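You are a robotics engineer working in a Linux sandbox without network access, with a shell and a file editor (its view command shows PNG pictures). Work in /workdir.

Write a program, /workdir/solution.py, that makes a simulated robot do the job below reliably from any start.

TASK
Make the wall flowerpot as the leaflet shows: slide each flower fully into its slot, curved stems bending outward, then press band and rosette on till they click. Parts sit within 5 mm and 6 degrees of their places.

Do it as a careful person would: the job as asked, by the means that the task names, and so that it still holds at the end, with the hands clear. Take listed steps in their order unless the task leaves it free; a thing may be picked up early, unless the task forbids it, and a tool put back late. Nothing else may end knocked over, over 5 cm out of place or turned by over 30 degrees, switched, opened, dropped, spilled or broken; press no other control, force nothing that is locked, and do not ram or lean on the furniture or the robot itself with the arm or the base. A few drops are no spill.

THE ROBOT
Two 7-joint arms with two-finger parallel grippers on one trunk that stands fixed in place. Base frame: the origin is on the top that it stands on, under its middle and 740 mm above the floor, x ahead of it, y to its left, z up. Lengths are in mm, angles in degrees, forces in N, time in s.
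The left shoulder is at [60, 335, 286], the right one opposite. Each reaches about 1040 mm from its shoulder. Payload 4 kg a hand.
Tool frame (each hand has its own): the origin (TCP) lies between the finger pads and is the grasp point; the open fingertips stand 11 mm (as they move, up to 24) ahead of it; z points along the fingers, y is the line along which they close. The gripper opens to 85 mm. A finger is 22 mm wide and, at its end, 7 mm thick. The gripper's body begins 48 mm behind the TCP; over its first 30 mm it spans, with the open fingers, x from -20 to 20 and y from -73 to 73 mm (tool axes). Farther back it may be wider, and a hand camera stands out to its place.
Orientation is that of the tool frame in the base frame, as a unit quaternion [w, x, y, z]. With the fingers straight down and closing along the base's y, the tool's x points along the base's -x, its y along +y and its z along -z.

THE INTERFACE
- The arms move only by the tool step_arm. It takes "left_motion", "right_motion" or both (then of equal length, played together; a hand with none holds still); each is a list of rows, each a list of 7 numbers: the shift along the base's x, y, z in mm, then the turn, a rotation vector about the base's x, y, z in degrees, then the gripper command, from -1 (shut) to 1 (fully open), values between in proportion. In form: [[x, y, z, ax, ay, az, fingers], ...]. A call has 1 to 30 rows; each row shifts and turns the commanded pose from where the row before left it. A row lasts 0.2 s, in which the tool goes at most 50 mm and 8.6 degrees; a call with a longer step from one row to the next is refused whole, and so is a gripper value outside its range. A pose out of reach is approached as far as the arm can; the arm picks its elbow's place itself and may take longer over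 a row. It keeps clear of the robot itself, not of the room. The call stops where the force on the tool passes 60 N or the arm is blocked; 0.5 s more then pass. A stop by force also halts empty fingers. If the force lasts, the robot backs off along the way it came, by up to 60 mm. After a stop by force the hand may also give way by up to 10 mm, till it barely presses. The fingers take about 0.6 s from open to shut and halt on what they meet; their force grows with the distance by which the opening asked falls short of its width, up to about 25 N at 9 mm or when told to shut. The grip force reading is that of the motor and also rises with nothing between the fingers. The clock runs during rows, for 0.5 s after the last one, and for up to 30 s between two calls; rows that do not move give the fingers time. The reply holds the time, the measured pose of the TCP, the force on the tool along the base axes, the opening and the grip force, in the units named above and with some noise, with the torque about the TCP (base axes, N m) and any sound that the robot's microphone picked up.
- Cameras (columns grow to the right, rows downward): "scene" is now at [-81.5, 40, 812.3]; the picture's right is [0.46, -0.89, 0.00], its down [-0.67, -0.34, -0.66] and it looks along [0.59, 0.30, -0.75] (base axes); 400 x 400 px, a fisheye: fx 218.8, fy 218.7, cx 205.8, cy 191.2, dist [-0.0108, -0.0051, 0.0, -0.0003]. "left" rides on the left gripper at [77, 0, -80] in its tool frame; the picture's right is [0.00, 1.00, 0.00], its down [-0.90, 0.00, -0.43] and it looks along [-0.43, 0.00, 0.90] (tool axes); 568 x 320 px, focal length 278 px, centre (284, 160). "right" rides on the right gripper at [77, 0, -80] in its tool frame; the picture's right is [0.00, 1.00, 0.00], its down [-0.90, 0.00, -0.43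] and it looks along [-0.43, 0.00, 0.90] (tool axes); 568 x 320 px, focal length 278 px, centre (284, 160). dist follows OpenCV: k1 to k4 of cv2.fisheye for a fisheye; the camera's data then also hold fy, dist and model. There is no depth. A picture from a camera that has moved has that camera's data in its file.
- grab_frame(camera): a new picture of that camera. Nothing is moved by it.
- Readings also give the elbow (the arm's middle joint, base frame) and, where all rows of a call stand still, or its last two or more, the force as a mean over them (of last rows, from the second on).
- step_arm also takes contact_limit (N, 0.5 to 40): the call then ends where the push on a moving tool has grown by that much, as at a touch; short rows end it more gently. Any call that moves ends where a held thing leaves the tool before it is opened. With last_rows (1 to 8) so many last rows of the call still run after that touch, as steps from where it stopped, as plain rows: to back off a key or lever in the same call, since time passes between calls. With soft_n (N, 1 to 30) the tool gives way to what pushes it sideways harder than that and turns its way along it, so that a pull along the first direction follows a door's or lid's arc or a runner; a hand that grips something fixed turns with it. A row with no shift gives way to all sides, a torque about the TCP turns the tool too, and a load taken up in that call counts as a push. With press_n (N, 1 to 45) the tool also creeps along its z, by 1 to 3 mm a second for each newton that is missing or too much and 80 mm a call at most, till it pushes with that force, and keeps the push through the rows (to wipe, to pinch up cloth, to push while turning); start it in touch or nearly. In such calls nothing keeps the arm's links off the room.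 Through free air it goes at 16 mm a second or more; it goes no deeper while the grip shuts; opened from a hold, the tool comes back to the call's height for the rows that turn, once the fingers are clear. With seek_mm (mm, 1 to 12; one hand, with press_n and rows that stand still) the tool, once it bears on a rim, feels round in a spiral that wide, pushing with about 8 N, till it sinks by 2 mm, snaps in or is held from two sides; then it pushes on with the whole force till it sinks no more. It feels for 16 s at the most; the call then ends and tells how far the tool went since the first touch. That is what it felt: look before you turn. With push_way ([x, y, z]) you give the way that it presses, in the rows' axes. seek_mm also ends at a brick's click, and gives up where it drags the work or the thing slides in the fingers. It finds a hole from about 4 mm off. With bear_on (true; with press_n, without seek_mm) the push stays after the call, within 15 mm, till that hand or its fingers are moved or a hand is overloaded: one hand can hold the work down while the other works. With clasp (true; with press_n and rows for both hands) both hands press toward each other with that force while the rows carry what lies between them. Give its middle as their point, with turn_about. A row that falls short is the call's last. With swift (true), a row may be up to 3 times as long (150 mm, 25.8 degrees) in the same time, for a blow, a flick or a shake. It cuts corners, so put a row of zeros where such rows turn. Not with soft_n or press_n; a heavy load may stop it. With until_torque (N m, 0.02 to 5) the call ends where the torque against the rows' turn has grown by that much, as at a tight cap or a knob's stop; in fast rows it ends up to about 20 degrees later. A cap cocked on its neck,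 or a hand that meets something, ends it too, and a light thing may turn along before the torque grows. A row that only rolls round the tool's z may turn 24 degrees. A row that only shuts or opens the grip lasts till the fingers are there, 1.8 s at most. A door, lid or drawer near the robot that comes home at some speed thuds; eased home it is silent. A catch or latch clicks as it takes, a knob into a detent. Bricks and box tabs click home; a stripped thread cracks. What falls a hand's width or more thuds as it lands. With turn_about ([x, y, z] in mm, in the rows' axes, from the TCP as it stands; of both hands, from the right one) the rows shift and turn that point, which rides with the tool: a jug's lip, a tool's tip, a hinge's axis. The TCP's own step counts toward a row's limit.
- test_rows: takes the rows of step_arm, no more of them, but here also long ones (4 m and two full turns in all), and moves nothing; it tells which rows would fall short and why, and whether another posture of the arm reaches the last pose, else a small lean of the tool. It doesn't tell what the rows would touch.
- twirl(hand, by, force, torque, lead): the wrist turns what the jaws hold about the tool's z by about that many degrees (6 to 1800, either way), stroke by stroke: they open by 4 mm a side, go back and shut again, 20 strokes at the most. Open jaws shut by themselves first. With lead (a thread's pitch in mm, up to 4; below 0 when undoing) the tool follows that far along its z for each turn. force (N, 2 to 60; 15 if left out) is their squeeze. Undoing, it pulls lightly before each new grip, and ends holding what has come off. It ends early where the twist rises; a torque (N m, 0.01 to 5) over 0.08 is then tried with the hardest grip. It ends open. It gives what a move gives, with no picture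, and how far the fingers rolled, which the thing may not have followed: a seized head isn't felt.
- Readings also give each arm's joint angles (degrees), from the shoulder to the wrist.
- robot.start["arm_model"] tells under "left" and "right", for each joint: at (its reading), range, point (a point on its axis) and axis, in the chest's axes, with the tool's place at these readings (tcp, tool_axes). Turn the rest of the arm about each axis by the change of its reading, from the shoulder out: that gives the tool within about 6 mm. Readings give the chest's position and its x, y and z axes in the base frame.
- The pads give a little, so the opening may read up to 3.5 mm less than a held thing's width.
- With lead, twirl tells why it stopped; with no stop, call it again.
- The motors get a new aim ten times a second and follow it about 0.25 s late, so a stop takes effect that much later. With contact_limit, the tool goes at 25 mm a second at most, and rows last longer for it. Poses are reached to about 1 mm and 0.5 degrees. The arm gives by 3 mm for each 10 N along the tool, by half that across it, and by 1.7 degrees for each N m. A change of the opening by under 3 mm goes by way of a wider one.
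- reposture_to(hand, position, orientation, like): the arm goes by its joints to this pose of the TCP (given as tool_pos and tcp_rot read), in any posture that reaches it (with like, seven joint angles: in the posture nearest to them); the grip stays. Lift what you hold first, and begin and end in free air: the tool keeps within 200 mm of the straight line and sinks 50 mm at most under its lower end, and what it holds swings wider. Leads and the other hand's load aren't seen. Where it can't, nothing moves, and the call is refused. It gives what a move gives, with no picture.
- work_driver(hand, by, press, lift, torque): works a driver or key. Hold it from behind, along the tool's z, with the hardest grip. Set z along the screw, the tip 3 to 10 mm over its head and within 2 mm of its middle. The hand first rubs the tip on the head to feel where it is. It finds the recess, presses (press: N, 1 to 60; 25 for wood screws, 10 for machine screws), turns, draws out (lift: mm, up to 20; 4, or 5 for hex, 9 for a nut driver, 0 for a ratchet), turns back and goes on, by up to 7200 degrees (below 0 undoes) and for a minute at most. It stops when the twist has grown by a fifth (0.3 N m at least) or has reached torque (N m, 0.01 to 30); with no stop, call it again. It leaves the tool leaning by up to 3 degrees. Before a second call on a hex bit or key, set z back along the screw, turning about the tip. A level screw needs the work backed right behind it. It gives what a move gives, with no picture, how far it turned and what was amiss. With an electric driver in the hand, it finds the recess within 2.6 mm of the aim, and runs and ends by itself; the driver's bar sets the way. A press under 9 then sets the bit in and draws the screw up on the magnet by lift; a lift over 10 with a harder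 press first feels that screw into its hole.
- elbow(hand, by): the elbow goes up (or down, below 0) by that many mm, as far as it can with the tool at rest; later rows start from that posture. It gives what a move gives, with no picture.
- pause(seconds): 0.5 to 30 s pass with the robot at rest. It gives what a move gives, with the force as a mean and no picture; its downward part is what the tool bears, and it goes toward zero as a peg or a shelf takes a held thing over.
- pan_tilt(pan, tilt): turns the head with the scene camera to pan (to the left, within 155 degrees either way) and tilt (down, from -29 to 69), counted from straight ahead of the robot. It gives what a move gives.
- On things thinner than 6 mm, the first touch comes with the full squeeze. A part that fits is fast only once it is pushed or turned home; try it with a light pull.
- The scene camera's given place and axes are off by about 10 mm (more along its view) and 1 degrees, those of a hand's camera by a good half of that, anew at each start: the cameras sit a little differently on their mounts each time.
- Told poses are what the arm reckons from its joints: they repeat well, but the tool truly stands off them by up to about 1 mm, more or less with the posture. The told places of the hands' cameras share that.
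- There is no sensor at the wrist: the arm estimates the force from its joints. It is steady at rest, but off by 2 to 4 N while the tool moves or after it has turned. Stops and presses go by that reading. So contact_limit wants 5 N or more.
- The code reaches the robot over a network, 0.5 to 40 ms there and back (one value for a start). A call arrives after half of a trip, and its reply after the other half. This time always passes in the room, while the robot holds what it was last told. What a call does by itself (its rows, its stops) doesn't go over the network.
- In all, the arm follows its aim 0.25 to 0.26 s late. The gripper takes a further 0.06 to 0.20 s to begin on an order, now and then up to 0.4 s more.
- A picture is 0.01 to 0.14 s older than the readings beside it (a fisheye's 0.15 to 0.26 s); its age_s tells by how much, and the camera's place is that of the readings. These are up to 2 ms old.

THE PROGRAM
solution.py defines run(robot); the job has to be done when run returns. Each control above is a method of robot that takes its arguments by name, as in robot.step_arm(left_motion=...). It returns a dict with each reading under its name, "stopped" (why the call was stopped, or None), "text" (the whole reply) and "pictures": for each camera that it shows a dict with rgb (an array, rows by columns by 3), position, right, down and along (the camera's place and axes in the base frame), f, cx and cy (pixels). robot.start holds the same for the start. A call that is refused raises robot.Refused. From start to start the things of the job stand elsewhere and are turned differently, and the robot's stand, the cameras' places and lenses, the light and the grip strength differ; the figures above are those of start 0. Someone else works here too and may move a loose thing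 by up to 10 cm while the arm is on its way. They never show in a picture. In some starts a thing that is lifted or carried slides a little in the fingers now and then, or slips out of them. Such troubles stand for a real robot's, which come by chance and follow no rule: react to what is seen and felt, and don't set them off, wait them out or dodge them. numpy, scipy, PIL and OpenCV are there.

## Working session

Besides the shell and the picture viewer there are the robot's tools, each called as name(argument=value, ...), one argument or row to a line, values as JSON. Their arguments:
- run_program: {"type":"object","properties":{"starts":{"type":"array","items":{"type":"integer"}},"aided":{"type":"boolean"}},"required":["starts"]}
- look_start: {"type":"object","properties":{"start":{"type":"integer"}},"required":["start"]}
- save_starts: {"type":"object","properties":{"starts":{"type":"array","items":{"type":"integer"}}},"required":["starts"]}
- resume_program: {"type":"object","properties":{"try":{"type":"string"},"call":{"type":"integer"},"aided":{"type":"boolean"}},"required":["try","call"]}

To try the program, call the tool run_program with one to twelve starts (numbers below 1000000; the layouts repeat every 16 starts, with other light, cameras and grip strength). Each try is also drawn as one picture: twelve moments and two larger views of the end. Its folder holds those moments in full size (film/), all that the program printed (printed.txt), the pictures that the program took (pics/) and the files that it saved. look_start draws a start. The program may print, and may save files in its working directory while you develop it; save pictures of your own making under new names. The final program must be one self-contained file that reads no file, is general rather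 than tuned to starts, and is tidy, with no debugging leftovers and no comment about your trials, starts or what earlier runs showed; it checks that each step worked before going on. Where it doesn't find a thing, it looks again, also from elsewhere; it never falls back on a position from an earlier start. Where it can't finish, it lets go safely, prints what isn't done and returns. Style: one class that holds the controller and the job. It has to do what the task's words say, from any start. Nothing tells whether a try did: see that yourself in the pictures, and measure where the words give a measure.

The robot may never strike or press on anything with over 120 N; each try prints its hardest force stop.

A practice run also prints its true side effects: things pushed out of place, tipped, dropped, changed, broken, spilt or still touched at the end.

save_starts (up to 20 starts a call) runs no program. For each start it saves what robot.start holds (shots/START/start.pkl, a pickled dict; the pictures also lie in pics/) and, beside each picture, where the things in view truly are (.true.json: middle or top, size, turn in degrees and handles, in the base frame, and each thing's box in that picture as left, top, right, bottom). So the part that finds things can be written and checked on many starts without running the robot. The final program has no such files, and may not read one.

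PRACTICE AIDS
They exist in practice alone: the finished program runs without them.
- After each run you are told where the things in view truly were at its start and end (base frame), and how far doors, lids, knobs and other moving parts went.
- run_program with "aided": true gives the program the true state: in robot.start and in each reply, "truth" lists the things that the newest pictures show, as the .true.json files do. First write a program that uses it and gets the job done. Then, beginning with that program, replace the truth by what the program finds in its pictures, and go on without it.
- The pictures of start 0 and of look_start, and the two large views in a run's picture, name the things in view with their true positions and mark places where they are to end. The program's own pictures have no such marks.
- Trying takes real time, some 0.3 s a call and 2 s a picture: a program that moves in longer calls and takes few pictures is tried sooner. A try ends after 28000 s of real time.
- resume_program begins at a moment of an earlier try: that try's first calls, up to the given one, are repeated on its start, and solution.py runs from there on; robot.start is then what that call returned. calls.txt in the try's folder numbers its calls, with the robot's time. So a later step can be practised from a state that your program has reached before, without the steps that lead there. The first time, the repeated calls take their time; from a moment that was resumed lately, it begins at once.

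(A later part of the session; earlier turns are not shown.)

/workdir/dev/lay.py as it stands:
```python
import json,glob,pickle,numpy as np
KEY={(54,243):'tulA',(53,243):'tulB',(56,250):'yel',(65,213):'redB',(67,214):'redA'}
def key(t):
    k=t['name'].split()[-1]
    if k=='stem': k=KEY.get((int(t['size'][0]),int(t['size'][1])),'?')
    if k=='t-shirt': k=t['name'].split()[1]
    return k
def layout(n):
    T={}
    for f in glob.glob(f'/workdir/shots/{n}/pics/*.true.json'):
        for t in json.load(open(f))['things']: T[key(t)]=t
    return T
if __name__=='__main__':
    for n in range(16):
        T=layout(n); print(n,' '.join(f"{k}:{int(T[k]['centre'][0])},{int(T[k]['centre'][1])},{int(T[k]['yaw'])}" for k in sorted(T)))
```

View /tmp/m.png

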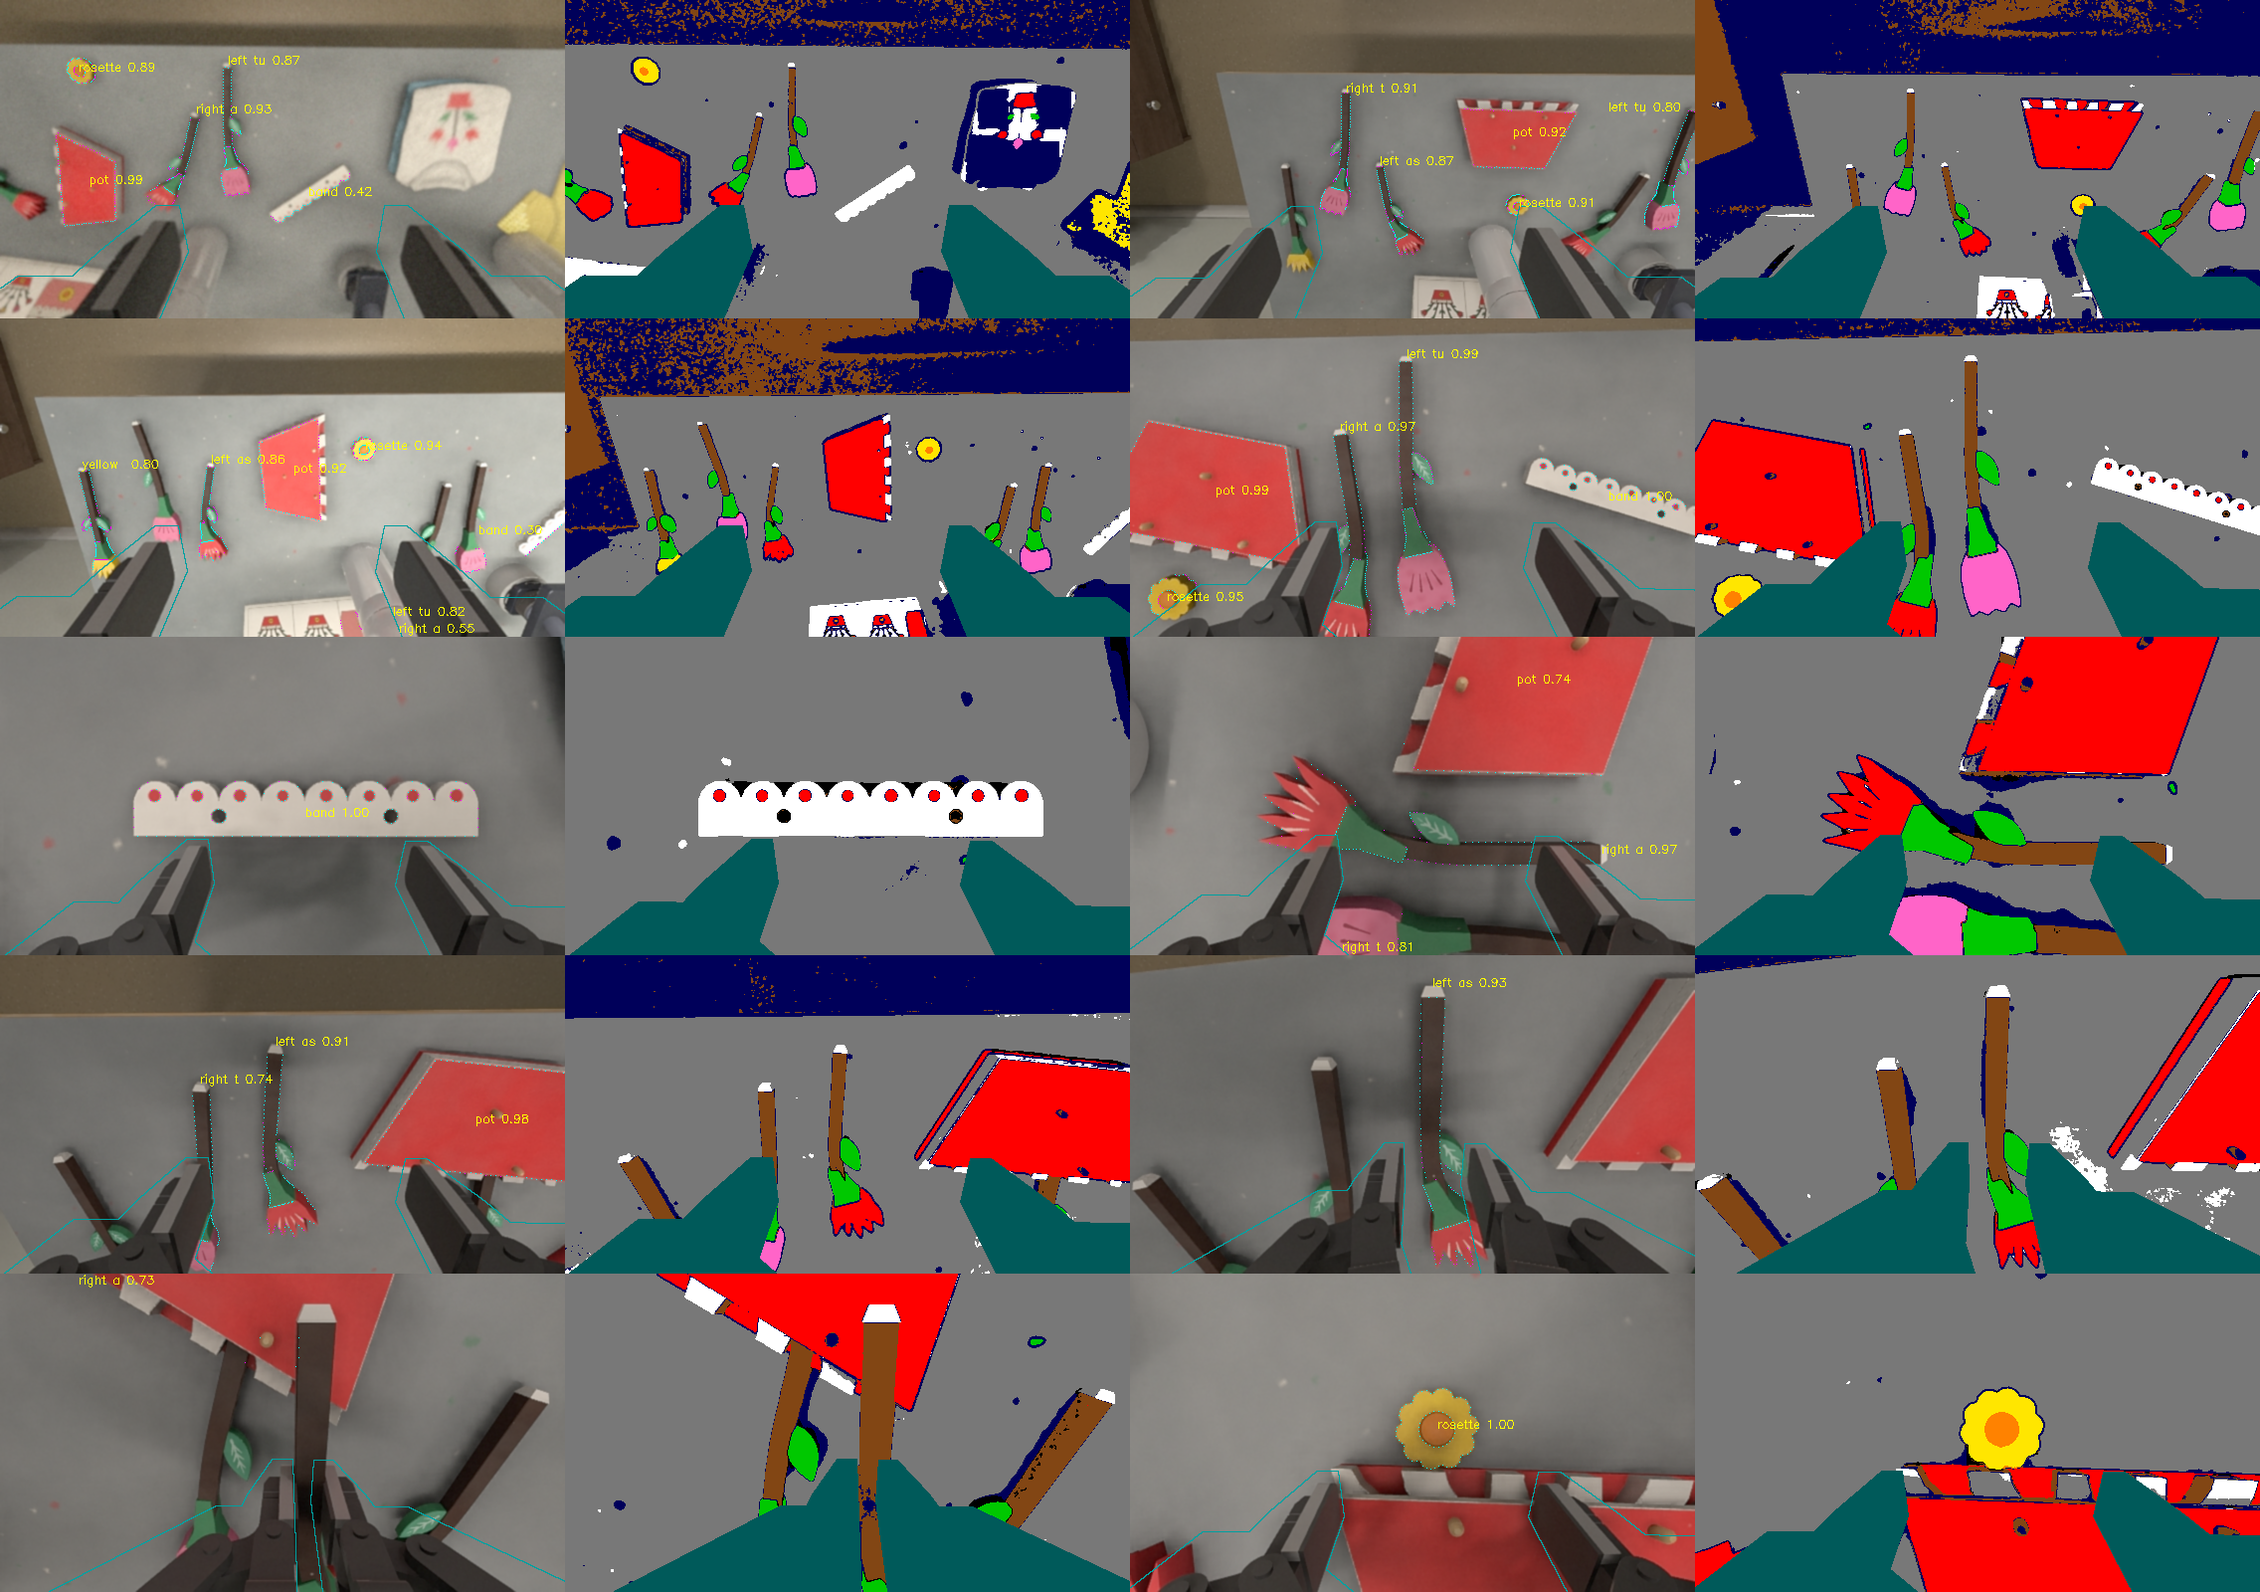

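```bash
cd /workdir; ls; ls src dev runs; cat src/a_shapes.py
```

```text
dev
pics
runs
shots
solution.py
src
start0
dev:
ba.py
e1.py
e2.py
e3.py
e4.py
e5.py
e6.py
e7.py
e8.py
e9.py
lay.py
mont.py
pr.sh
t.py
v2.npy
vis.py
xl2.py
xlib.py

runs:
002_start1
003_start6
004_start2
005_start2
006_start2
007_start2
008_start2
009_start2
010_start2
011_start2
012_start0
012_start1
012_start2
012_start3
012_start4
012_start5
012_start6
012_start7
013_start10
013_start11
013_start12
013_start13
013_start14
013_start15
013_start8
013_start9

src:
a_shapes.py
b_vision.py
"""Assembles the wall flowerpot: five flowers into their slots, then band and rosette.

Lengths are in mm and angles in degrees. A pose on the table is (x, y, heading).
"""
import cv2
import numpy as np
from scipy import ndimage
from scipy.optimize import least_squares
from scipy.sparse.csgraph import dijkstra
from scipy.spatial import cKDTree
from scipy.spatial.transform import Rotation


# ---------------------------------------------------------------- plane geometry

def wrap(angle, period=360):
    return (angle + period / 2) % period - period / 2


def placed(points, pose):
    """Points (n, 2 or 3) of a part at one pose, or at each of an array of poses."""
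    points, pose = np.asarray(points, float), np.asarray(pose, float)[..., None, :]
    cos, sin = np.cos(np.radians(pose[..., 2])), np.sin(np.radians(pose[..., 2]))
    columns = [pose[..., 0] + cos * points[:, 0] - sin * points[:, 1],
               pose[..., 1] + sin * points[:, 0] + cos * points[:, 1]]
    if points.shape[1] == 3:
        columns.append(np.broadcast_to(points[:, 2], columns[0].shape))
    return np.stack(columns, -1)


def compose(pose, local):
    """A pose given in the frame of another (or of an array of others), in the base frame."""
    pose = np.asarray(pose, float)
    return np.concatenate([placed([local[:2]], pose)[..., 0, :], wrap(pose[..., 2:] + local[2])], -1)


def relative(frame, pose):
    """A pose as seen from a frame."""
    x, y = placed([np.subtract(pose[:2], frame[:2])], (0, 0, -frame[2]))[0]
    return np.array([x, y, wrap(pose[2] - frame[2])])


def lattice(*axes):
    return np.stack(np.meshgrid(*axes, indexing="ij"), -1).reshape(-1, len(axes)).astype(float)


def circle(x, y, radius):
    angles = np.radians(np.arange(0, 360, 30))
    return np.c_[x + radius * np.cos(angles), y + radius * np.sin(angles)]


def both_sides(half):
    """An outline from its half on the left of the x axis."""
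    return np.array(half + [(x, -y) for x, y in half[::-1] if y], float)


def depth_in(outline, points):
    """How far points lie inside an outline; negative outside."""
    contour = outline.astype(np.float32)
    return np.array([cv2.pointPolygonTest(contour, (float(x), float(y)), True) for x, y in points[:, :2]])


# ---------------------------------------------------------------- the kit

OTHER, TABLE, RED, PINK, YELLOW, ORANGE, GREEN, BROWN, WHITE, BLACK, HIDDEN = range(11)

ASTER = both_sides([(0, 15.5), (11, 22), (23, 24), (39, 27.5), (22, 15), (46, 14), (26, 5), (50, 0)])
TULIP = both_sides([(0, 14.7), (6, 20.5), (19, 24), (34, 25), (54.7, 23), (48.5, 15.8), (55.3, 7.6), (50.8, 0)])
CALYX = both_sides([(-44, 5), (-18, 7.5), (0, 14.5)])
LEAF = np.array([(0, 6), (2, 13), (8, 20), (18, 24), (30, 25.5), (26.5, 17), (21, 10), (15, 6)])


def flower(colour, head, head_pose, bend, leaf_at, side):
    """Slabs (colour, outline, bottom, top) of a flower: origin at its tip, x along the shank.

    side is 1 or -1 for a stem that bends left or right, 0 for the straight one.
    """
    spine = np.array([(5, 0), (80, 0)] + bend, float)
    slabs = [(colour, placed(head, head_pose), 0, 22),
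             (GREEN, placed(CALYX, head_pose), 0, 22),
             (BROWN, np.vstack([spine + (0, 6), spine[::-1] - (0, 6)]), 7, 19)]
    slabs += [(GREEN, (LEAF + (leaf_at, 0)) * (1, s), 13, 17) for s in ((1,) if side else (1, -1))]
    return [(c, outline * (1, side or 1), bottom, top) for c, outline, bottom, top in slabs]


def band():
    """Slabs of the band: origin between its holes, x toward its straight edge."""
    middles = np.arange(77, -78, -22)
    arc = np.radians(np.arange(90, 270, 30))
    scallops = [(-6.9 + 11 * np.cos(a), y + 11 * np.sin(a)) for y in middles for a in arc]
    outline = np.array(scallops + [(-6.9, -88), (10.3, -88), (10.3, 88)])
    return ([(WHITE, outline, None, 12)] + [(RED, circle(-10.5, y, 3.1), 12, 12) for y in middles]
            + [(BLACK, circle(0, y, 3.6), 12, 12) for y in (44, -44)])


def rosette():
    """Slabs of the rosette: a petal points along x."""
    angles = np.radians(np.arange(0, 360, 6))
    radius = 18 + 3 * np.abs(np.cos(5 * angles))
    return [(YELLOW, np.c_[radius * np.cos(angles), radius * np.sin(angles)], 0, 12),
            (ORANGE, circle(0, 0, 8.8), 12, 16)]


def model(slabs):
    """What the vision and the planner need of a part: sample points on its faces and edges."""
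    spots, halo, rim, body = [], [], [], []
    for index, (colour, outline, bottom, top) in enumerate(slabs):
        others = slabs[:index] + slabs[index + 1:]
        area = cv2.contourArea(outline.astype(np.float32), True)
        pitch = np.clip(np.sqrt(abs(area)) / 7, 1.5, 8)
        grid = lattice(*[np.arange(low + pitch / 2, high, pitch) for low, high in zip(outline.min(0), outline.max(0))])
        keep = depth_in(outline, grid) > 1.2
        for _, other, _, height in slabs[index + 1:]:
            keep &= (depth_in(other, grid) < -1) | (height < top)
        spots += [(x, y, top, colour) for x, y in grid[keep]]
        sides = np.roll(outline, -1, 0) - outline
        lengths = np.linalg.norm(sides, axis=1)
        ends = np.cumsum(lengths)
        marks = np.arange(1, ends[-1], np.clip(ends[-1] / 60, 2.2, 5))
        k = np.searchsorted(ends, marks)
        along = sides[k] / lengths[k, None]
        points = outline[k] + along * (marks - ends[k] + lengths[k])[:, None]
        normals = np.sign(area) * along[:, ::-1] * (1, -1)
        low, high = np.full(len(k), np.nan if bottom is None else bottom, float), np.full(len(k), top)
        for _, other, _, height in others:
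            low[depth_in(other, points + 1.5 * normals) > 0] = height
        visible = ~(low > top)
        rim.append(np.c_[points, normals, low, high, np.full(len(k), colour)][visible])
        outside = points + 5 * normals
        halo.append(np.c_[outside, high, np.full(len(k), colour)][depth_in(outline, outside) < -4][::2])
        body.append(np.vstack([points[::2], grid[keep][::3]]))
    spots = np.array(spots)
    colours, group, counts = np.unique(spots[:, 3], return_inverse=True, return_counts=True)
    return {"spots": spots, "weight": 1 / np.sqrt(counts[group]), "halo": np.vstack(halo), "rim": np.vstack(rim),
            "body": np.vstack(body), "colour": slabs[0][0], "top": slabs[0][3],
            "anchor": spots[spots[:, 3] == slabs[0][0], :2].mean(0),
            "area": cv2.contourArea(slabs[0][1].astype(np.float32))}


TULIP_STEM = (PINK, TULIP, (186.5, 12, 12.5), [(110, 1.2), (144, 3.4)], 91)
ASTER_STEM = (RED, ASTER, (163.7, 17.8, 22.7), [(102, 1.7), (122, 4.6)], 91)
PARTS = {
    "pot": model([(RED, both_sides([(-57.3, 63.8), (45.4, 97.8)]), 29, 29)]),
    "yellow aster": model(flower(YELLOW, ASTER, (200.3, 0, 0), [(156.3, 0)], 103, 0)),
    "left tulip": model(flower(*TULIP_STEM, 1)),
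    "right tulip": model(flower(*TULIP_STEM, -1)),
    "left aster": model(flower(*ASTER_STEM, 1)),
    "right aster": model(flower(*ASTER_STEM, -1)),
    "band": model(band()),
    "rosette": model(rosette()),
}
```

```bash
cd /workdir; cat src/b_vision.py; cat dev/t.py; cat /tmp/t1.py
```

```text
# ---------------------------------------------------------------- vision

def aimed(view, mount):
    """The view with the error of the camera's mount (shift, rotation vector) taken into account."""
    eye, axes = view["told"]
    return dict(view, eye=eye + axes @ mount[:3],
                axes=axes @ Rotation.from_rotvec(mount[3:], degrees=True).as_matrix())


def project(view, points):
    local = (points - view["eye"]) @ view["axes"]
    return local[..., :2] / np.maximum(local[..., 2:], 1) * view["f"] + view["centre"]


def unproject(view, pixels, height):
    """Where the rays through pixels meet a level plane."""
    rays = np.c_[(pixels - view["centre"]) / view["f"], np.ones(len(pixels))] @ view["axes"].T
    return view["eye"] + rays * ((height - view["eye"][2]) / np.minimum(rays[:, 2], -0.05))[:, None]


def label_at(view, pixels):
    rows, columns = view["label"].shape
    u, v = np.rint(pixels[..., 0]).astype(int), np.rint(pixels[..., 1]).astype(int)
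    inside = (u >= 0) & (u < columns) & (v >= 0) & (v < rows)
    return np.where(inside, view["label"][np.clip(v, 0, rows - 1), np.clip(u, 0, columns - 1)], HIDDEN)


def colour_labels(rgb, pixels_per_mm):
    """Names each pixel's colour, with the grey of the table as the neutral point."""
    log = np.log(rgb + 6)
    a, b, light = log[..., 0] - log[..., 1], log[..., 2] - log[..., 1], log[..., 1]
    grey = (np.abs(a - 0.02) < 0.13) & (np.abs(b + 0.08) < 0.11) & (light > 3.9)
    a0, b0, light0 = [np.median(c[grey]) for c in (a, b, light)] if grey.sum() > 3000 else (0.02, -0.08, 4.6)
    hue, saturation = np.degrees(np.arctan2(b - b0, a - a0)), np.hypot(a - a0, b - b0)

    def relief(operation, size):
        return cv2.morphologyEx(light, operation, np.ones((int(size * pixels_per_mm) | 1,) * 2, np.uint8))

    label = np.full(light.shape, OTHER, np.uint8)
    label[(saturation < 0.08) & (np.abs(light - light0 + 0.2) < 0.5)] = TABLE
    label[(relief(cv2.MORPH_BLACKHAT, 14) > 0.55) & (saturation < 0.7)] = BLACK
    label[(hue > -55) & (hue < -8) & (saturation > 0.13) & (saturation < 0.7) & (light < light0 - 0.2)] = BROWN
    label[(relief(cv2.MORPH_TOPHAT, 50) > 0.25) & (saturation < 0.3) & (light > light0 + 0.15)] = WHITE
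    for colour, low, high, least in ((RED, -20, 9, 0.5), (PINK, 9, 40, 0.35), (YELLOW, -105, -69, 0.6),
                                     (ORANGE, -69, -40, 0.75), (GREEN, -180, -120, 0.2)):
        label[(hue > low) & (hue <= high) & (saturation > least)] = colour
    return label


def fingertips(opening):
    """How far the fingertips stand ahead of the TCP."""
    return 24.2 - 13.2 * (opening / 85) ** 2.4


def make_view(picture, mount, tool, opening):
    """A hand camera's picture with its geometry and colour labels; the fingers are masked out."""
    axes = Rotation.from_matrix(np.array([picture[k] for k in ("right", "down", "along")]).T).as_matrix()
    view = aimed({"told": (np.array(picture["position"], float), axes), "f": picture["f"],
                  "centre": np.array([picture["cx"], picture["cy"]]) - 0.5,
                  "rgb": cv2.GaussianBlur(picture["rgb"].astype(np.float32), (0, 0), 0.7)}, mount)
    view["label"] = colour_labels(view["rgb"], view["f"] * -axes[2, 2] / (view["eye"][2] - 20))
    inner, tip = opening / 2 - 1, fingertips(opening) + 1
    pad = [(x, y, z) for x in (-12, 12) for y, z in ((inner, tip), (inner + 9, tip), (inner, tip - 60),
                                                     (inner + 17, tip - 25), (inner + 24, tip - 60))]
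    links = [(x, y, z) for x in (-20, 20) for y, z in ((inner + 4, tip - 42), (inner + 25, tip - 42), (5, -60), (75, -60))]
    for corners in (pad, links):
        for side in (1, -1):
            pixels = project(view, tool[0] + (np.array(corners) * (1, side, 1)) @ tool[1].T)
            cv2.fillConvexPoly(view["label"], cv2.convexHull(np.rint(pixels).astype(np.int32)), HIDDEN)
    return view


def agreement(view, name, poses, lift=0):
    """For each pose: how well the part's colours agree with the picture, and how much of it is in view."""
    part = PARTS[name]
    found = label_at(view, project(view, placed(part["spots"][:, :3] + (0, 0, lift), poses)))
    found = np.where((found == BROWN) & (part["spots"][:, 3] == BLACK), BLACK, found)
    seen = (found != HIDDEN) @ part["weight"]
    hits = (found == part["spots"][:, 3]) @ part["weight"]
    around = label_at(view, project(view, placed(part["halo"][:, :3] + (0, 0, lift), poses)))
    spill = (around == part["halo"][:, 3]).sum(-1) / np.maximum((around != HIDDEN).sum(-1), 10)
    total = part["weight"].sum()
    return hits / np.maximum(seen, 0.3 * total) - 0.5 * spill, seen / total


def find_edges(view, name, pose, reach, lift=0):
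    """Looks across the part's outline for its edges. Rows: pixel, model point, normal, height."""
    rim = PARTS[name]["rim"]
    points, normals = placed(rim[:, :2], pose), placed(rim[:, 2:4], (0, 0, pose[2]))
    facing = ((view["eye"][:2] - points) * normals).sum(1) > 0
    height = np.where(facing, rim[:, 4], rim[:, 5]) + lift
    usable = ~np.isnan(height)
    rim, points, normals, height = rim[usable], points[usable], normals[usable], height[usable]
    pixels = project(view, np.c_[points, height])
    across = (project(view, np.c_[points + normals[:, ::-1] * (-1, 1), height]) - pixels)[:, ::-1] * (1, -1)
    across /= np.maximum(np.linalg.norm(across, axis=1, keepdims=True), 1e-6)
    scale = ((project(view, np.c_[points + normals, height]) - pixels) * across).sum(1)
    across *= np.sign(scale)[:, None]
    span = np.maximum(reach * np.abs(scale), 2.0)
    steps = np.arange(-np.ceil(min(span.max(), 40)) - 3, np.ceil(min(span.max(), 40)) + 3.1, 0.5)
    line = (pixels[:, None] + steps[:, None] * across[:, None]).astype(np.float32)
    profile = cv2.remap(view["rgb"], line[..., 0], line[..., 1], cv2.INTER_LINEAR, borderMode=cv2.BORDER_REPLICATE)
    slope = np.linalg.norm(np.roll(profile, -2, 1) - np.roll(profile, 2, 1), axis=2)
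    found = label_at(view, line)
    found = np.where((found == BROWN) & (rim[:, 6:] == BLACK), BLACK, found)
    inner, outer = np.roll(found, 4, 1), np.roll(found, -4, 1)
    good = ((inner == rim[:, 6:]) & (outer != rim[:, 6:]) & (outer != HIDDEN) & (np.abs(steps) <= span[:, None])
            & (slope >= np.roll(slope, 1, 1)) & (slope > np.roll(slope, -1, 1)) & (slope > 10))
    best = (good * slope * np.exp(-(steps / span[:, None]) ** 2)).argmax(1)
    k = np.flatnonzero(good.any(1))
    before, peak, after = (slope[k, best[k] + d] for d in (-1, 0, 1))
    offset = steps[best[k]] + 0.25 * (before - after) / (before - 2 * peak + after)
    return np.c_[pixels[k] + offset[:, None] * across[k], rim[k, :4], height[k]]


def edge_errors(view, edges, pose):
    """Distance of each found edge from the model's, and its derivative by the pose."""
    seen = unproject(view, edges[:, :2], edges[:, 6])[:, :2]
    points, normals = placed(edges[:, 2:4], pose), placed(edges[:, 4:6], (0, 0, pose[2]))
    turn = np.radians(edges[:, 2] * edges[:, 5] - edges[:, 3] * edges[:, 4])
    return ((seen - points) * normals).sum(1), np.c_[normals, turn]


def refine(view, name, pose, lift=0, reaches=(6, 3, 1.5, 1.5)):
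    """Fits a part's outline to the picture, starting from a pose near the true one."""
    pose, spread = np.array(pose, float), np.inf
    for reach in reaches:
        edges = find_edges(view, name, pose, reach, lift)
        if len(edges) < 12:
            break
        for _ in range(3):
            errors, slopes = edge_errors(view, edges, pose)
            weighted = slopes.T / (1 + (errors / (0.3 * reach)) ** 2)
            inverse = np.linalg.inv(weighted @ slopes + np.diag([0.05, 0.05, 0.01]))
            pose += inverse @ weighted @ errors
        distance = np.linalg.norm(view["eye"] - (*compose(pose, (*PARTS[name]["anchor"], 0))[:2], lift))
        spread = np.sqrt(inverse[0, 0] + inverse[1, 1]) * distance / view["f"]
    score, seen = agreement(view, name, pose, lift)
    return {"pose": pose, "score": score, "seen": seen, "spread": spread, "edges": edges}


def search(view, name, centre, headings, shifts, lift=0):
    """The best fit of a part whose main colour patch lies near a point."""
    anchor = (*-PARTS[name]["anchor"], 0)
    tried = lattice(centre[0] + shifts, centre[1] + shifts, headings)
    best = tried[agreement(view, name, compose(tried, anchor), lift)[0].argmax()]
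    tried = best + lattice(np.arange(-3, 4, 1.5), np.arange(-3, 4, 1.5), np.arange(-3, 4, 1.5))
    scores = agreement(view, name, compose(tried, anchor), lift)[0]
    return refine(view, name, compose(tried[scores > scores.max() - 0.02].mean(0), anchor), lift)


def detect(view, names):
    """Finds parts that lie on the table, by their main colour patch: {name: fit}."""
    fits = {}
    for colour in {PARTS[name]["colour"] for name in names}:
        mask = np.isin(view["label"], (YELLOW, ORANGE) if colour == YELLOW else colour).astype(np.uint8)
        for contour in cv2.findContours(mask, cv2.RETR_EXTERNAL, cv2.CHAIN_APPROX_SIMPLE)[0]:
            if cv2.contourArea(contour) < 40:
                continue
            rivals = []
            for name in (n for n in names if PARTS[n]["colour"] == colour):
                outline = unproject(view, contour[:, 0].astype(float), PARTS[name]["top"])
                moments = cv2.moments(outline[:, :2].astype(np.float32))
                if 0.4 < moments["m00"] / PARTS[name]["area"] < 2.4:
                    centre = np.array([moments["m10"], moments["m01"]]) / moments["m00"]
                    headings = np.arange(0, 36 if name == "rosette" else 360, 4)
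                    shifts = np.arange(-16, 17, 8) if name == "pot" else np.arange(-5, 6, 5)
                    rivals.append((search(view, name, centre, headings, shifts), name))
            if rivals:
                fit, name = max(rivals, key=lambda rival: rival[0]["score"])
                if fit["score"] > fits.get(name, {"score": 0.3})["score"]:
                    fits[name] = fit
    return fits
import sys,glob,pickle,time,os,types
sys.path.insert(0,'/workdir/dev')
for f in sorted(glob.glob('/workdir/src/[a-y]_*.py')): exec(compile(open(f).read(),f,'exec'))
np.set_printoptions(suppress=True,linewidth=200,precision=2)
NAME={'yel':'yellow aster','tulA':'left tulip','tulB':'right tulip','redB':'left aster','redA':'right aster','flowerpot':'pot','band':'band','rosette':'rosette'}
TIPB={'yel':(0,-125),'redB':(26.5,-106.5),'redA':(-27.5,-107),'tulA':(21,-121.5),'tulB':(-20.5,-121.5),'band':(0,3)}
from lay import key as tkey
def true_poses(things):
    out={}
    for t in things or []:
        k=tkey(t)
        if k in NAME: out[NAME[k]]=compose((*t['centre'][:2],t['yaw']),(*TIPB.get(k,(0,0)),90))
    return out
def q2R(q): return Rotation.from_quat([*q[1:],q[0]]).as_matrix()
def loadv(f,mount=np.zeros(6),hand=None):
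    d=pickle.load(open(f,'rb')); s=d['state']; p=d['pic']
    h=hand or min(('left','right'),key=lambda h:np.linalg.norm(np.subtract(s[h+'_tool_pos'],p['position'])))
    if isinstance(mount,dict): mount=mount[h]
    v=make_view(p,mount,(np.array(s[h+'_tool_pos']),q2R(s[h+'_tcp_rot'])),s[h+'_opening']); v['hand']=h; v['truth']=true_poses(d.get('truth')); return v
PAL=np.array([(0,0,90),(120,120,120),(255,0,0),(255,100,200),(255,230,0),(255,130,0),(0,200,0),(130,70,20),(255,255,255),(0,0,0),(0,90,90)],np.uint8)
def draw(v,fits={},lab=True,s=1):
    im=(255*(v['rgb']/255)**.7).astype(np.uint8); im=cv2.resize(im,None,fx=s,fy=s,interpolation=cv2.INTER_CUBIC)
    hid=cv2.resize((v['label']==HIDDEN).astype(np.uint8),None,fx=s,fy=s,interpolation=0); im[cv2.morphologyEx(hid,cv2.MORPH_GRADIENT,np.ones((2,2)))>0]=(0,160,160)
    for n,f in fits.items():
        e=f['edges']; err=edge_errors(v,e,f['pose'])[0] if len(e) else []
        for (x,y),r in zip((e[:,:2]+.5)*s,err): cv2.circle(im,(int(x),int(y)),0 if s<2 else 1,(0,255,255) if abs(r)<.7 else (255,0,255),-1)
        x,y=project(v,np.r_[f['pose'][:2],15])*s
        cv2.putText(im,f"{n[:7]} {f['score']:.2f}",(int(np.clip(x,0,480*s)),int(np.clip(y,10,315*s))),0,.4,(255,255,0))
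    return np.hstack([im,cv2.resize(PAL[v['label']],None,fx=s,fy=s,interpolation=0)]) if lab else im
def sheet(ims,cols,out='/tmp/m.png'):
    ims=list(ims); ims+=[ims[0]*0]*(-len(ims)%cols)
    cv2.imwrite(out,np.vstack([np.hstack(ims[i:i+cols]) for i in range(0,len(ims),cols)])[:,:,::-1])
exec(open('/workdir/dev/t.py').read())
m=np.load('dev/v2.npy')[:6]; ims=[]
for f,mt in [('012_start1/v1',0*m),('013_start12/v3',0*m),('012_start5/v3',0*m),('005_start2/s09',m),('005_start2/s16',m),('005_start2/s06',m),('010_start2/p008',m),('010_start2/p009',m),('010_start2/p010',m),('005_start2/s17',m)]:
    v=loadv(f'runs/{f}.pkl',mt); t=time.time(); F=detect(v,list(PARTS)); print(f,round(time.time()-t,2))
    for n,x in F.items(): print('  ',n,round(x['score'],2),round(x['seen'],2),round(x['spread'],2),len(x['edges']),relative(v['truth'][n],x['pose']) if n in v['truth'] else '')
    ims.append(draw(v,F))
sheet(ims,2)
```

```bash
cd /workdir; cat dev/xlib.py dev/xl2.py dev/lay.py; cat dev/e9.py; nproc; free -g
```

```text
import numpy as np, cv2, json, pickle, math
from scipy.spatial.transform import Rotation as Rot

def q2R(q): return Rot.from_quat([q[1],q[2],q[3],q[0]]).as_matrix()
def R2q(R):
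    x,y,z,w=Rot.from_matrix(R).as_quat(); return [float(w),float(x),float(y),float(z)]
def Rz(d): return Rot.from_euler('z',d,degrees=True).as_matrix()
def Ry(d): return Rot.from_euler('y',d,degrees=True).as_matrix()
def Rx(d): return Rot.from_euler('x',d,degrees=True).as_matrix()
DOWN=np.diag([-1.,1,-1])
CAMP=np.array([77.,0,-80])
CAMR=np.array([[0,1,0],[-0.9024,0,-0.4308],[-0.4308,0,0.9024]]).T  # cols right,down,along in tool
class X:
    def __init__(s,robot):
        s.r=robot; s.last=robot.start; s.g={'left':1,'right':1}; s.n=0; s.log=[]
    def pose(s,h): return np.array(s.last[h+'_tool_pos'],float), q2R(s.last[h+'_tcp_rot'])
    def rows(s,h,p,R=None,g=None,step=45,astep=8,n=None):
        p0,R0=s.pose(h)
        if R is None: R=R0
        d=np.array(p,float)-p0; rv=Rot.from_matrix(R@R0.T).as_rotvec(degrees=True)
        n=n or max(1,int(math.ceil(max(np.linalg.norm(d)/step,np.linalg.norm(rv)/astep))))
        if g is not None: s.g[h]=g
        return [[*map(float,d/n),*map(float,rv/n),s.g[h]]]*n
    def go(s,h,p,R=None,g=None,step=45,astep=8,n=None,**kw):
        rows=s.rows(h,p,R,g,step,astep,n)
        for i in range(0,len(rows),30):
            s.last=s.r.step_arm(**{h+'_motion':rows[i:i+30]},**kw)
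            if s.last['stopped']: break
        s.show(h); return s.last
    def show(s,h):
        L=s.last
        print(h,'t',L['clock'],'p',L[h+'_tool_pos'],'q',L[h+'_tcp_rot'],'F',L[h+'_wrist_force'],'T',L[h+'_torque'],'op',L[h+'_opening'],'gf',L[h+'_grip_force'],'J',L[h+'_joint angles'],'stop',L['stopped'],[l for l in L['text'].split('\n') if 'sound' in l.lower()])
    def grip(s,h,g,n=1):
        s.g[h]=g; s.last=s.r.step_arm(**{h+'_motion':[[0,0,0,0,0,0,g]]*n}); s.show(h)
    def cam_pose(s,target,dist,az,el,flip=False):
        # camera looks at target from azimuth az, elevation el
        a=-np.array([math.cos(math.radians(el))*math.cos(math.radians(az)),math.cos(math.radians(el))*math.sin(math.radians(az)),math.sin(math.radians(el))])
        r=np.array([math.sin(math.radians(az)),-math.cos(math.radians(az)),0.])
        if flip: r=-r
        d=np.cross(a,r); C=np.array([r,d,a]).T
        R=C@CAMR.T; R=Rot.from_matrix(R).as_matrix()
        c=np.array(target,float)-a*dist
        return c-R@CAMP,R
    def snap(s,cam,name):
        o=s.r.grab_frame(camera=cam); p=o['pictures'][cam]
        cv2.imwrite(name+'.png',p['rgb'][:,:,::-1])
        pickle.dump({'pic':p,'truth':o.get('truth'),'state':{k:v for k,v in s.last.items() if k!='pictures'}},open(name+'.pkl','wb'))
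        return o

SH={'left':np.array([60.,335,286]),'right':np.array([60.,-335,286])}
def wrap(a): return (a+180)%360-180
def ori(yaw,pitch=0,roll=0): return Rz(yaw)@DOWN@Ry(pitch)@Rx(roll)
def split(R):
    z=R[:,2]; ax=np.cross([0,0,-1.],z); s=np.linalg.norm(ax)
    t=ax/s*math.degrees(math.atan2(s,-z[2])) if s>1e-9 else np.zeros(3)
    M=Rot.from_rotvec(-t,degrees=True).as_matrix()@R@DOWN
    return math.degrees(math.atan2(M[1,0],M[0,0])),t
def join(yaw,t): return Rot.from_rotvec(t,degrees=True).as_matrix()@Rz(yaw)@DOWN
def travel(s,h,p,R,g=None,step=45,astep=8,**kw):
    p0,R0=s.pose(h); p=np.array(p,float)
    y0,t0=split(R0); y1,t1=split(R)
    def polar(p,R):
        w=p-310*R[:,2]-SH[h]; return np.array([math.hypot(w[0],w[1]),math.degrees(math.atan2(w[1],w[0]))])
    a0=polar(p0,R0); a1=polar(p,R)
    j0=s.last[h+'_joint angles'][6]*(1 if h=='left' else -1)
    n0=wrap(a0[1]-180-y0); n0+=360*round((j0-n0)/360)
    n1=wrap(a1[1]-180-y1)
    if abs(n1-n0)>180 and abs(n1)>170: n1-=360*np.sign(n1)
    dy=(a1[1]-a0[1])-(n1-n0)
    def at(u):
        Ru=join(y0+dy*u,t0+(t1-t0)*u); r,az=a0+(a1-a0)*u
        w=SH[h][:2]+r*np.array([math.cos(math.radians(az)),math.sin(math.radians(az))])
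        return np.array([*(w+310*Ru[:2,2]),p0[2]+(p[2]-p0[2])*u]),Ru
    if g is not None: s.g[h]=g
    n=1
    while True:
        P=[at(i/n) for i in range(n+1)]
        rows=[[*map(float,b[0]-a[0]),*map(float,Rot.from_matrix(b[1]@a[1].T).as_rotvec(degrees=True)),s.g[h]] for a,b in zip(P,P[1:])]
        A=np.array(rows)
        if np.linalg.norm(A[:,:3],axis=1).max()<=step and np.linalg.norm(A[:,3:6],axis=1).max()<=astep and abs(dy)/n<20: break
        n+=1
    for i in range(0,len(rows),30):
        s.last=s.r.step_arm(**{h+'_motion':rows[i:i+30]},**kw)
        if s.last['stopped']: break
    print('  err',np.round(s.pose(h)[0]-p,1),np.round(Rot.from_matrix(s.pose(h)[1]@R.T).as_rotvec(degrees=True),2),'nom j7',round(n1),end=' ')
    s.show(h); return s.last
X.travel=travel
def aim(target,dist,R):
    C=R@CAMR; return np.array(target,float)-C[:,2]*dist-R@CAMP

def truth(x,cam='left',name=None):
    o=x.snap(cam,name or f'p{x.n:03d}'); x.n+=1
    for t in o['truth']:
        key=t['name'].split()[-1]
        if key=='stem': key={(54,243):'tulA',(53,243):'tulB',(56,250):'yel',(65,213):'redB',(67,214):'redA'}.get((int(t['size'][0]),int(t['size'][1])),'?'+str(t['size']))
        x.T[key]=t
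    return x.T
def tshow(x,*keys): print('   TRUE',[(k,x.T[k]['centre'],x.T[k]['yaw'],x.T[k]['tilt'],x.T[k]['foot_top_z']) for k in keys if k in x.T])
def gap(mm): return mm/85*2-1
X.truth=truth; X.tshow=tshow; X.T={}

L1,L2,LT=420.8,314.3,309.5
def unit(v): return v/np.linalg.norm(v)
def ang(a,b,ax): return math.degrees(math.atan2(np.cross(a,b)@ax,a@b))
def posture(h,p,R):
    z=R[:,2]; w=p-LT*z-SH[h]; d=np.linalg.norm(w)
    n=unit(np.cross(w,z))
    al=math.acos(np.clip((L1**2+d*d-L2**2)/(2*L1*d),-1,1))
    u=Rot.from_rotvec(-al*n).apply(w/d); f=unit(w-L1*u)
    sg=1 if u[:2]@w[:2]>0 else -1
    az=math.atan2(sg*u[1],sg*u[0]); n1=np.array([-math.sin(az),math.cos(az),0])
    s=1 if h=='left' else -1
    return np.array([-s*math.degrees(az),sg*math.degrees(math.acos(u[2])),s*ang(n1,n,u),ang(u,f,n),0,ang(f,z,n),s*ang(n,-R[:,1],z)]),d
def rp(s,h,p,R):
    p=np.array(p,float); like,d=posture(h,p,R); t0=s.last['clock']
    try:
        s.last=s.r.reposture_to(hand=h,position=list(map(float,p)),orientation=R2q(R),like=list(map(float,np.clip(like,-174,174))))
    except s.r.Refused as e:
        print('REFUSED',e,like.round(),d); return s.travel(h,p,R)
    print('  RP like',like.round(),'d',round(d),'dt',round(s.last['clock']-t0,1),'err',np.round(s.pose(h)[0]-p,1),end=' '); s.show(h)
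X.rp=rp
TIP={'yel':(0,-125),'redB':(26.5,-106.5),'redA':(-27.5,-107),'tulA':(21,-121.5),'tulB':(-20.5,-121.5)}
SLOT={'yel':0,'tulA':16,'tulB':-16,'redB':32,'redA':-32}
def pt(t,u,v,z): return np.array([*t['centre'][:2],0])+Rz(t['yaw'])@[u,v,z]
def rel(T,k):
    P=T['flowerpot']; t=T[k]
    q=Rz(-P['yaw'])@((pt(t,*TIP[k],0) if k in TIP else pt(t,0,0,0))-pt(P,0,0,0))
    s=Rz(-SLOT.get(k,0))@(q-[0,-69.5,0])
    print('   REL',k,q.round(1),'slot',s[:2].round(1),wrap(t['yaw']-P['yaw']),t['foot_top_z'],t['tilt'],'pot',P['centre'],P['yaw'],P['tilt'])
def cgo(s,h,p,R=None,g=None,step=45,**kw):
    if not hasattr(s,'cmd'): s.cmd={}
    p0,R0=s.cmd.get(h) or s.pose(h)
    if R is None: R=R0
    p=np.array(p,float); d=p-p0; rv=Rot.from_matrix(R@R0.T).as_rotvec(degrees=True)
    n=max(1,int(math.ceil(max(np.linalg.norm(d)/step,np.linalg.norm(rv)/8))))
    if g is not None: s.g[h]=g
    s.last=s.r.step_arm(**{h+'_motion':[[*map(float,d/n),*map(float,rv/n),s.g[h]]]*n},**kw)
    s.cmd[h]=None if s.last['stopped'] or 'press_n' in kw else (p,R)
    print('  err',(s.pose(h)[0]-p).round(1),end=' '); s.show(h)
def crp(s,h,p,R):
    if not hasattr(s,'cmd'): s.cmd={}
    rp(s,h,p,R); s.cmd[h]=(np.array(p,float),R)
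X.go=cgo; X.rp=crp
def slotpt(P,k,r,z,lat=0): return pt(P,0,-69.5,z)+Rz(P['yaw']+SLOT[k])@[-lat,r,0]
def pick(x,h,k,G=75):
    T=x.T; t=T[k]; ya=t['yaw']
    x.rp(h,pt(t,TIP[k][0],TIP[k][1]+G,90),ori(ya+90)); x.grip(h,gap(30)); x.truth(h); t=T[k]; ya=t['yaw']
    g=pt(t,TIP[k][0],TIP[k][1]+G,28)
    x.go(h,g,ori(ya+90)); x.grip(h,-1); z0=x.pose(h)[0][2]
    x.go(h,g+[0,0,55],ori(ya+90)); return z0
def hold(x,h,n=15):
    P=x.T['flowerpot']; RB=ori(P['yaw']+90,-25)
    x.grip(h,gap(50)); tip=pt(P,0,-42,29)
    x.rp(h,tip-RB[:,2]*20+[0,0,50],RB); x.go(h,tip-RB[:,2]*20+[0,0,12],RB)
    x.go(h,tip-RB[:,2]*20+[0,0,-6],RB,step=3,contact_limit=6)
    x.last=x.r.step_arm(**{h+'_motion':[[0,0,0,0,0,0,x.g[h]]]*6},press_n=n,push_way=[0,0,-1],bear_on=True); x.cmd[h]=None; x.show(h); print(x.last['text'])
    x.truth(h)
def insert(x,h,k,rs,z,G=75,o='left'):
    P=x.T['flowerpot']; R=ori(P['yaw']+SLOT[k]+90); r0=127/math.cos(math.radians(SLOT[k]))+10
    x.go(h,slotpt(P,k,r0+G,z+50),R); x.go(h,slotpt(P,k,r0+G,z),R)
    for r in rs:
        x.go(h,slotpt(P,k,r+G,z),R,step=4,contact_limit=12); x.show(o); x.truth(h); rel(x.T,k)
        if x.last['stopped']: break
import json,glob,pickle,numpy as np
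KEY={(54,243):'tulA',(53,243):'tulB',(56,250):'yel',(65,213):'redB',(67,214):'redA'}
def key(t):
    k=t['name'].split()[-1]
    if k=='stem': k=KEY.get((int(t['size'][0]),int(t['size'][1])),'?')
    if k=='t-shirt': k=t['name'].split()[1]
    return k
def layout(n):
    T={}
    for f in glob.glob(f'/workdir/shots/{n}/pics/*.true.json'):
        for t in json.load(open(f))['things']: T[key(t)]=t
    return T
if __name__=='__main__':
    for n in range(16):
        T=layout(n); print(n,' '.join(f"{k}:{int(T[k]['centre'][0])},{int(T[k]['centre'][1])},{int(T[k]['yaw'])}" for k in sorted(T)))
def run(robot):
    x=X(robot); R=ori(180,5)
    x.rp('left',[370,780,420],R); x.snap('left','v0')
    x.rp('right',[370,160,420],R); x.snap('right','v1')
    x.rp('right',[370,-200,420],R); x.snap('right','v2')
    x.rp('left',[370,500,420],R); x.snap('left','v3')
    x.rp('right',[370,-480,420],R); x.snap('right','v4')
    x.rp('left',[370,150,420],R); x.snap('left','v5')
2
               total        used        free      shared  buff/cache   available
Mem:               3           0           3           0           0           3
Swap:              0           0           0
```

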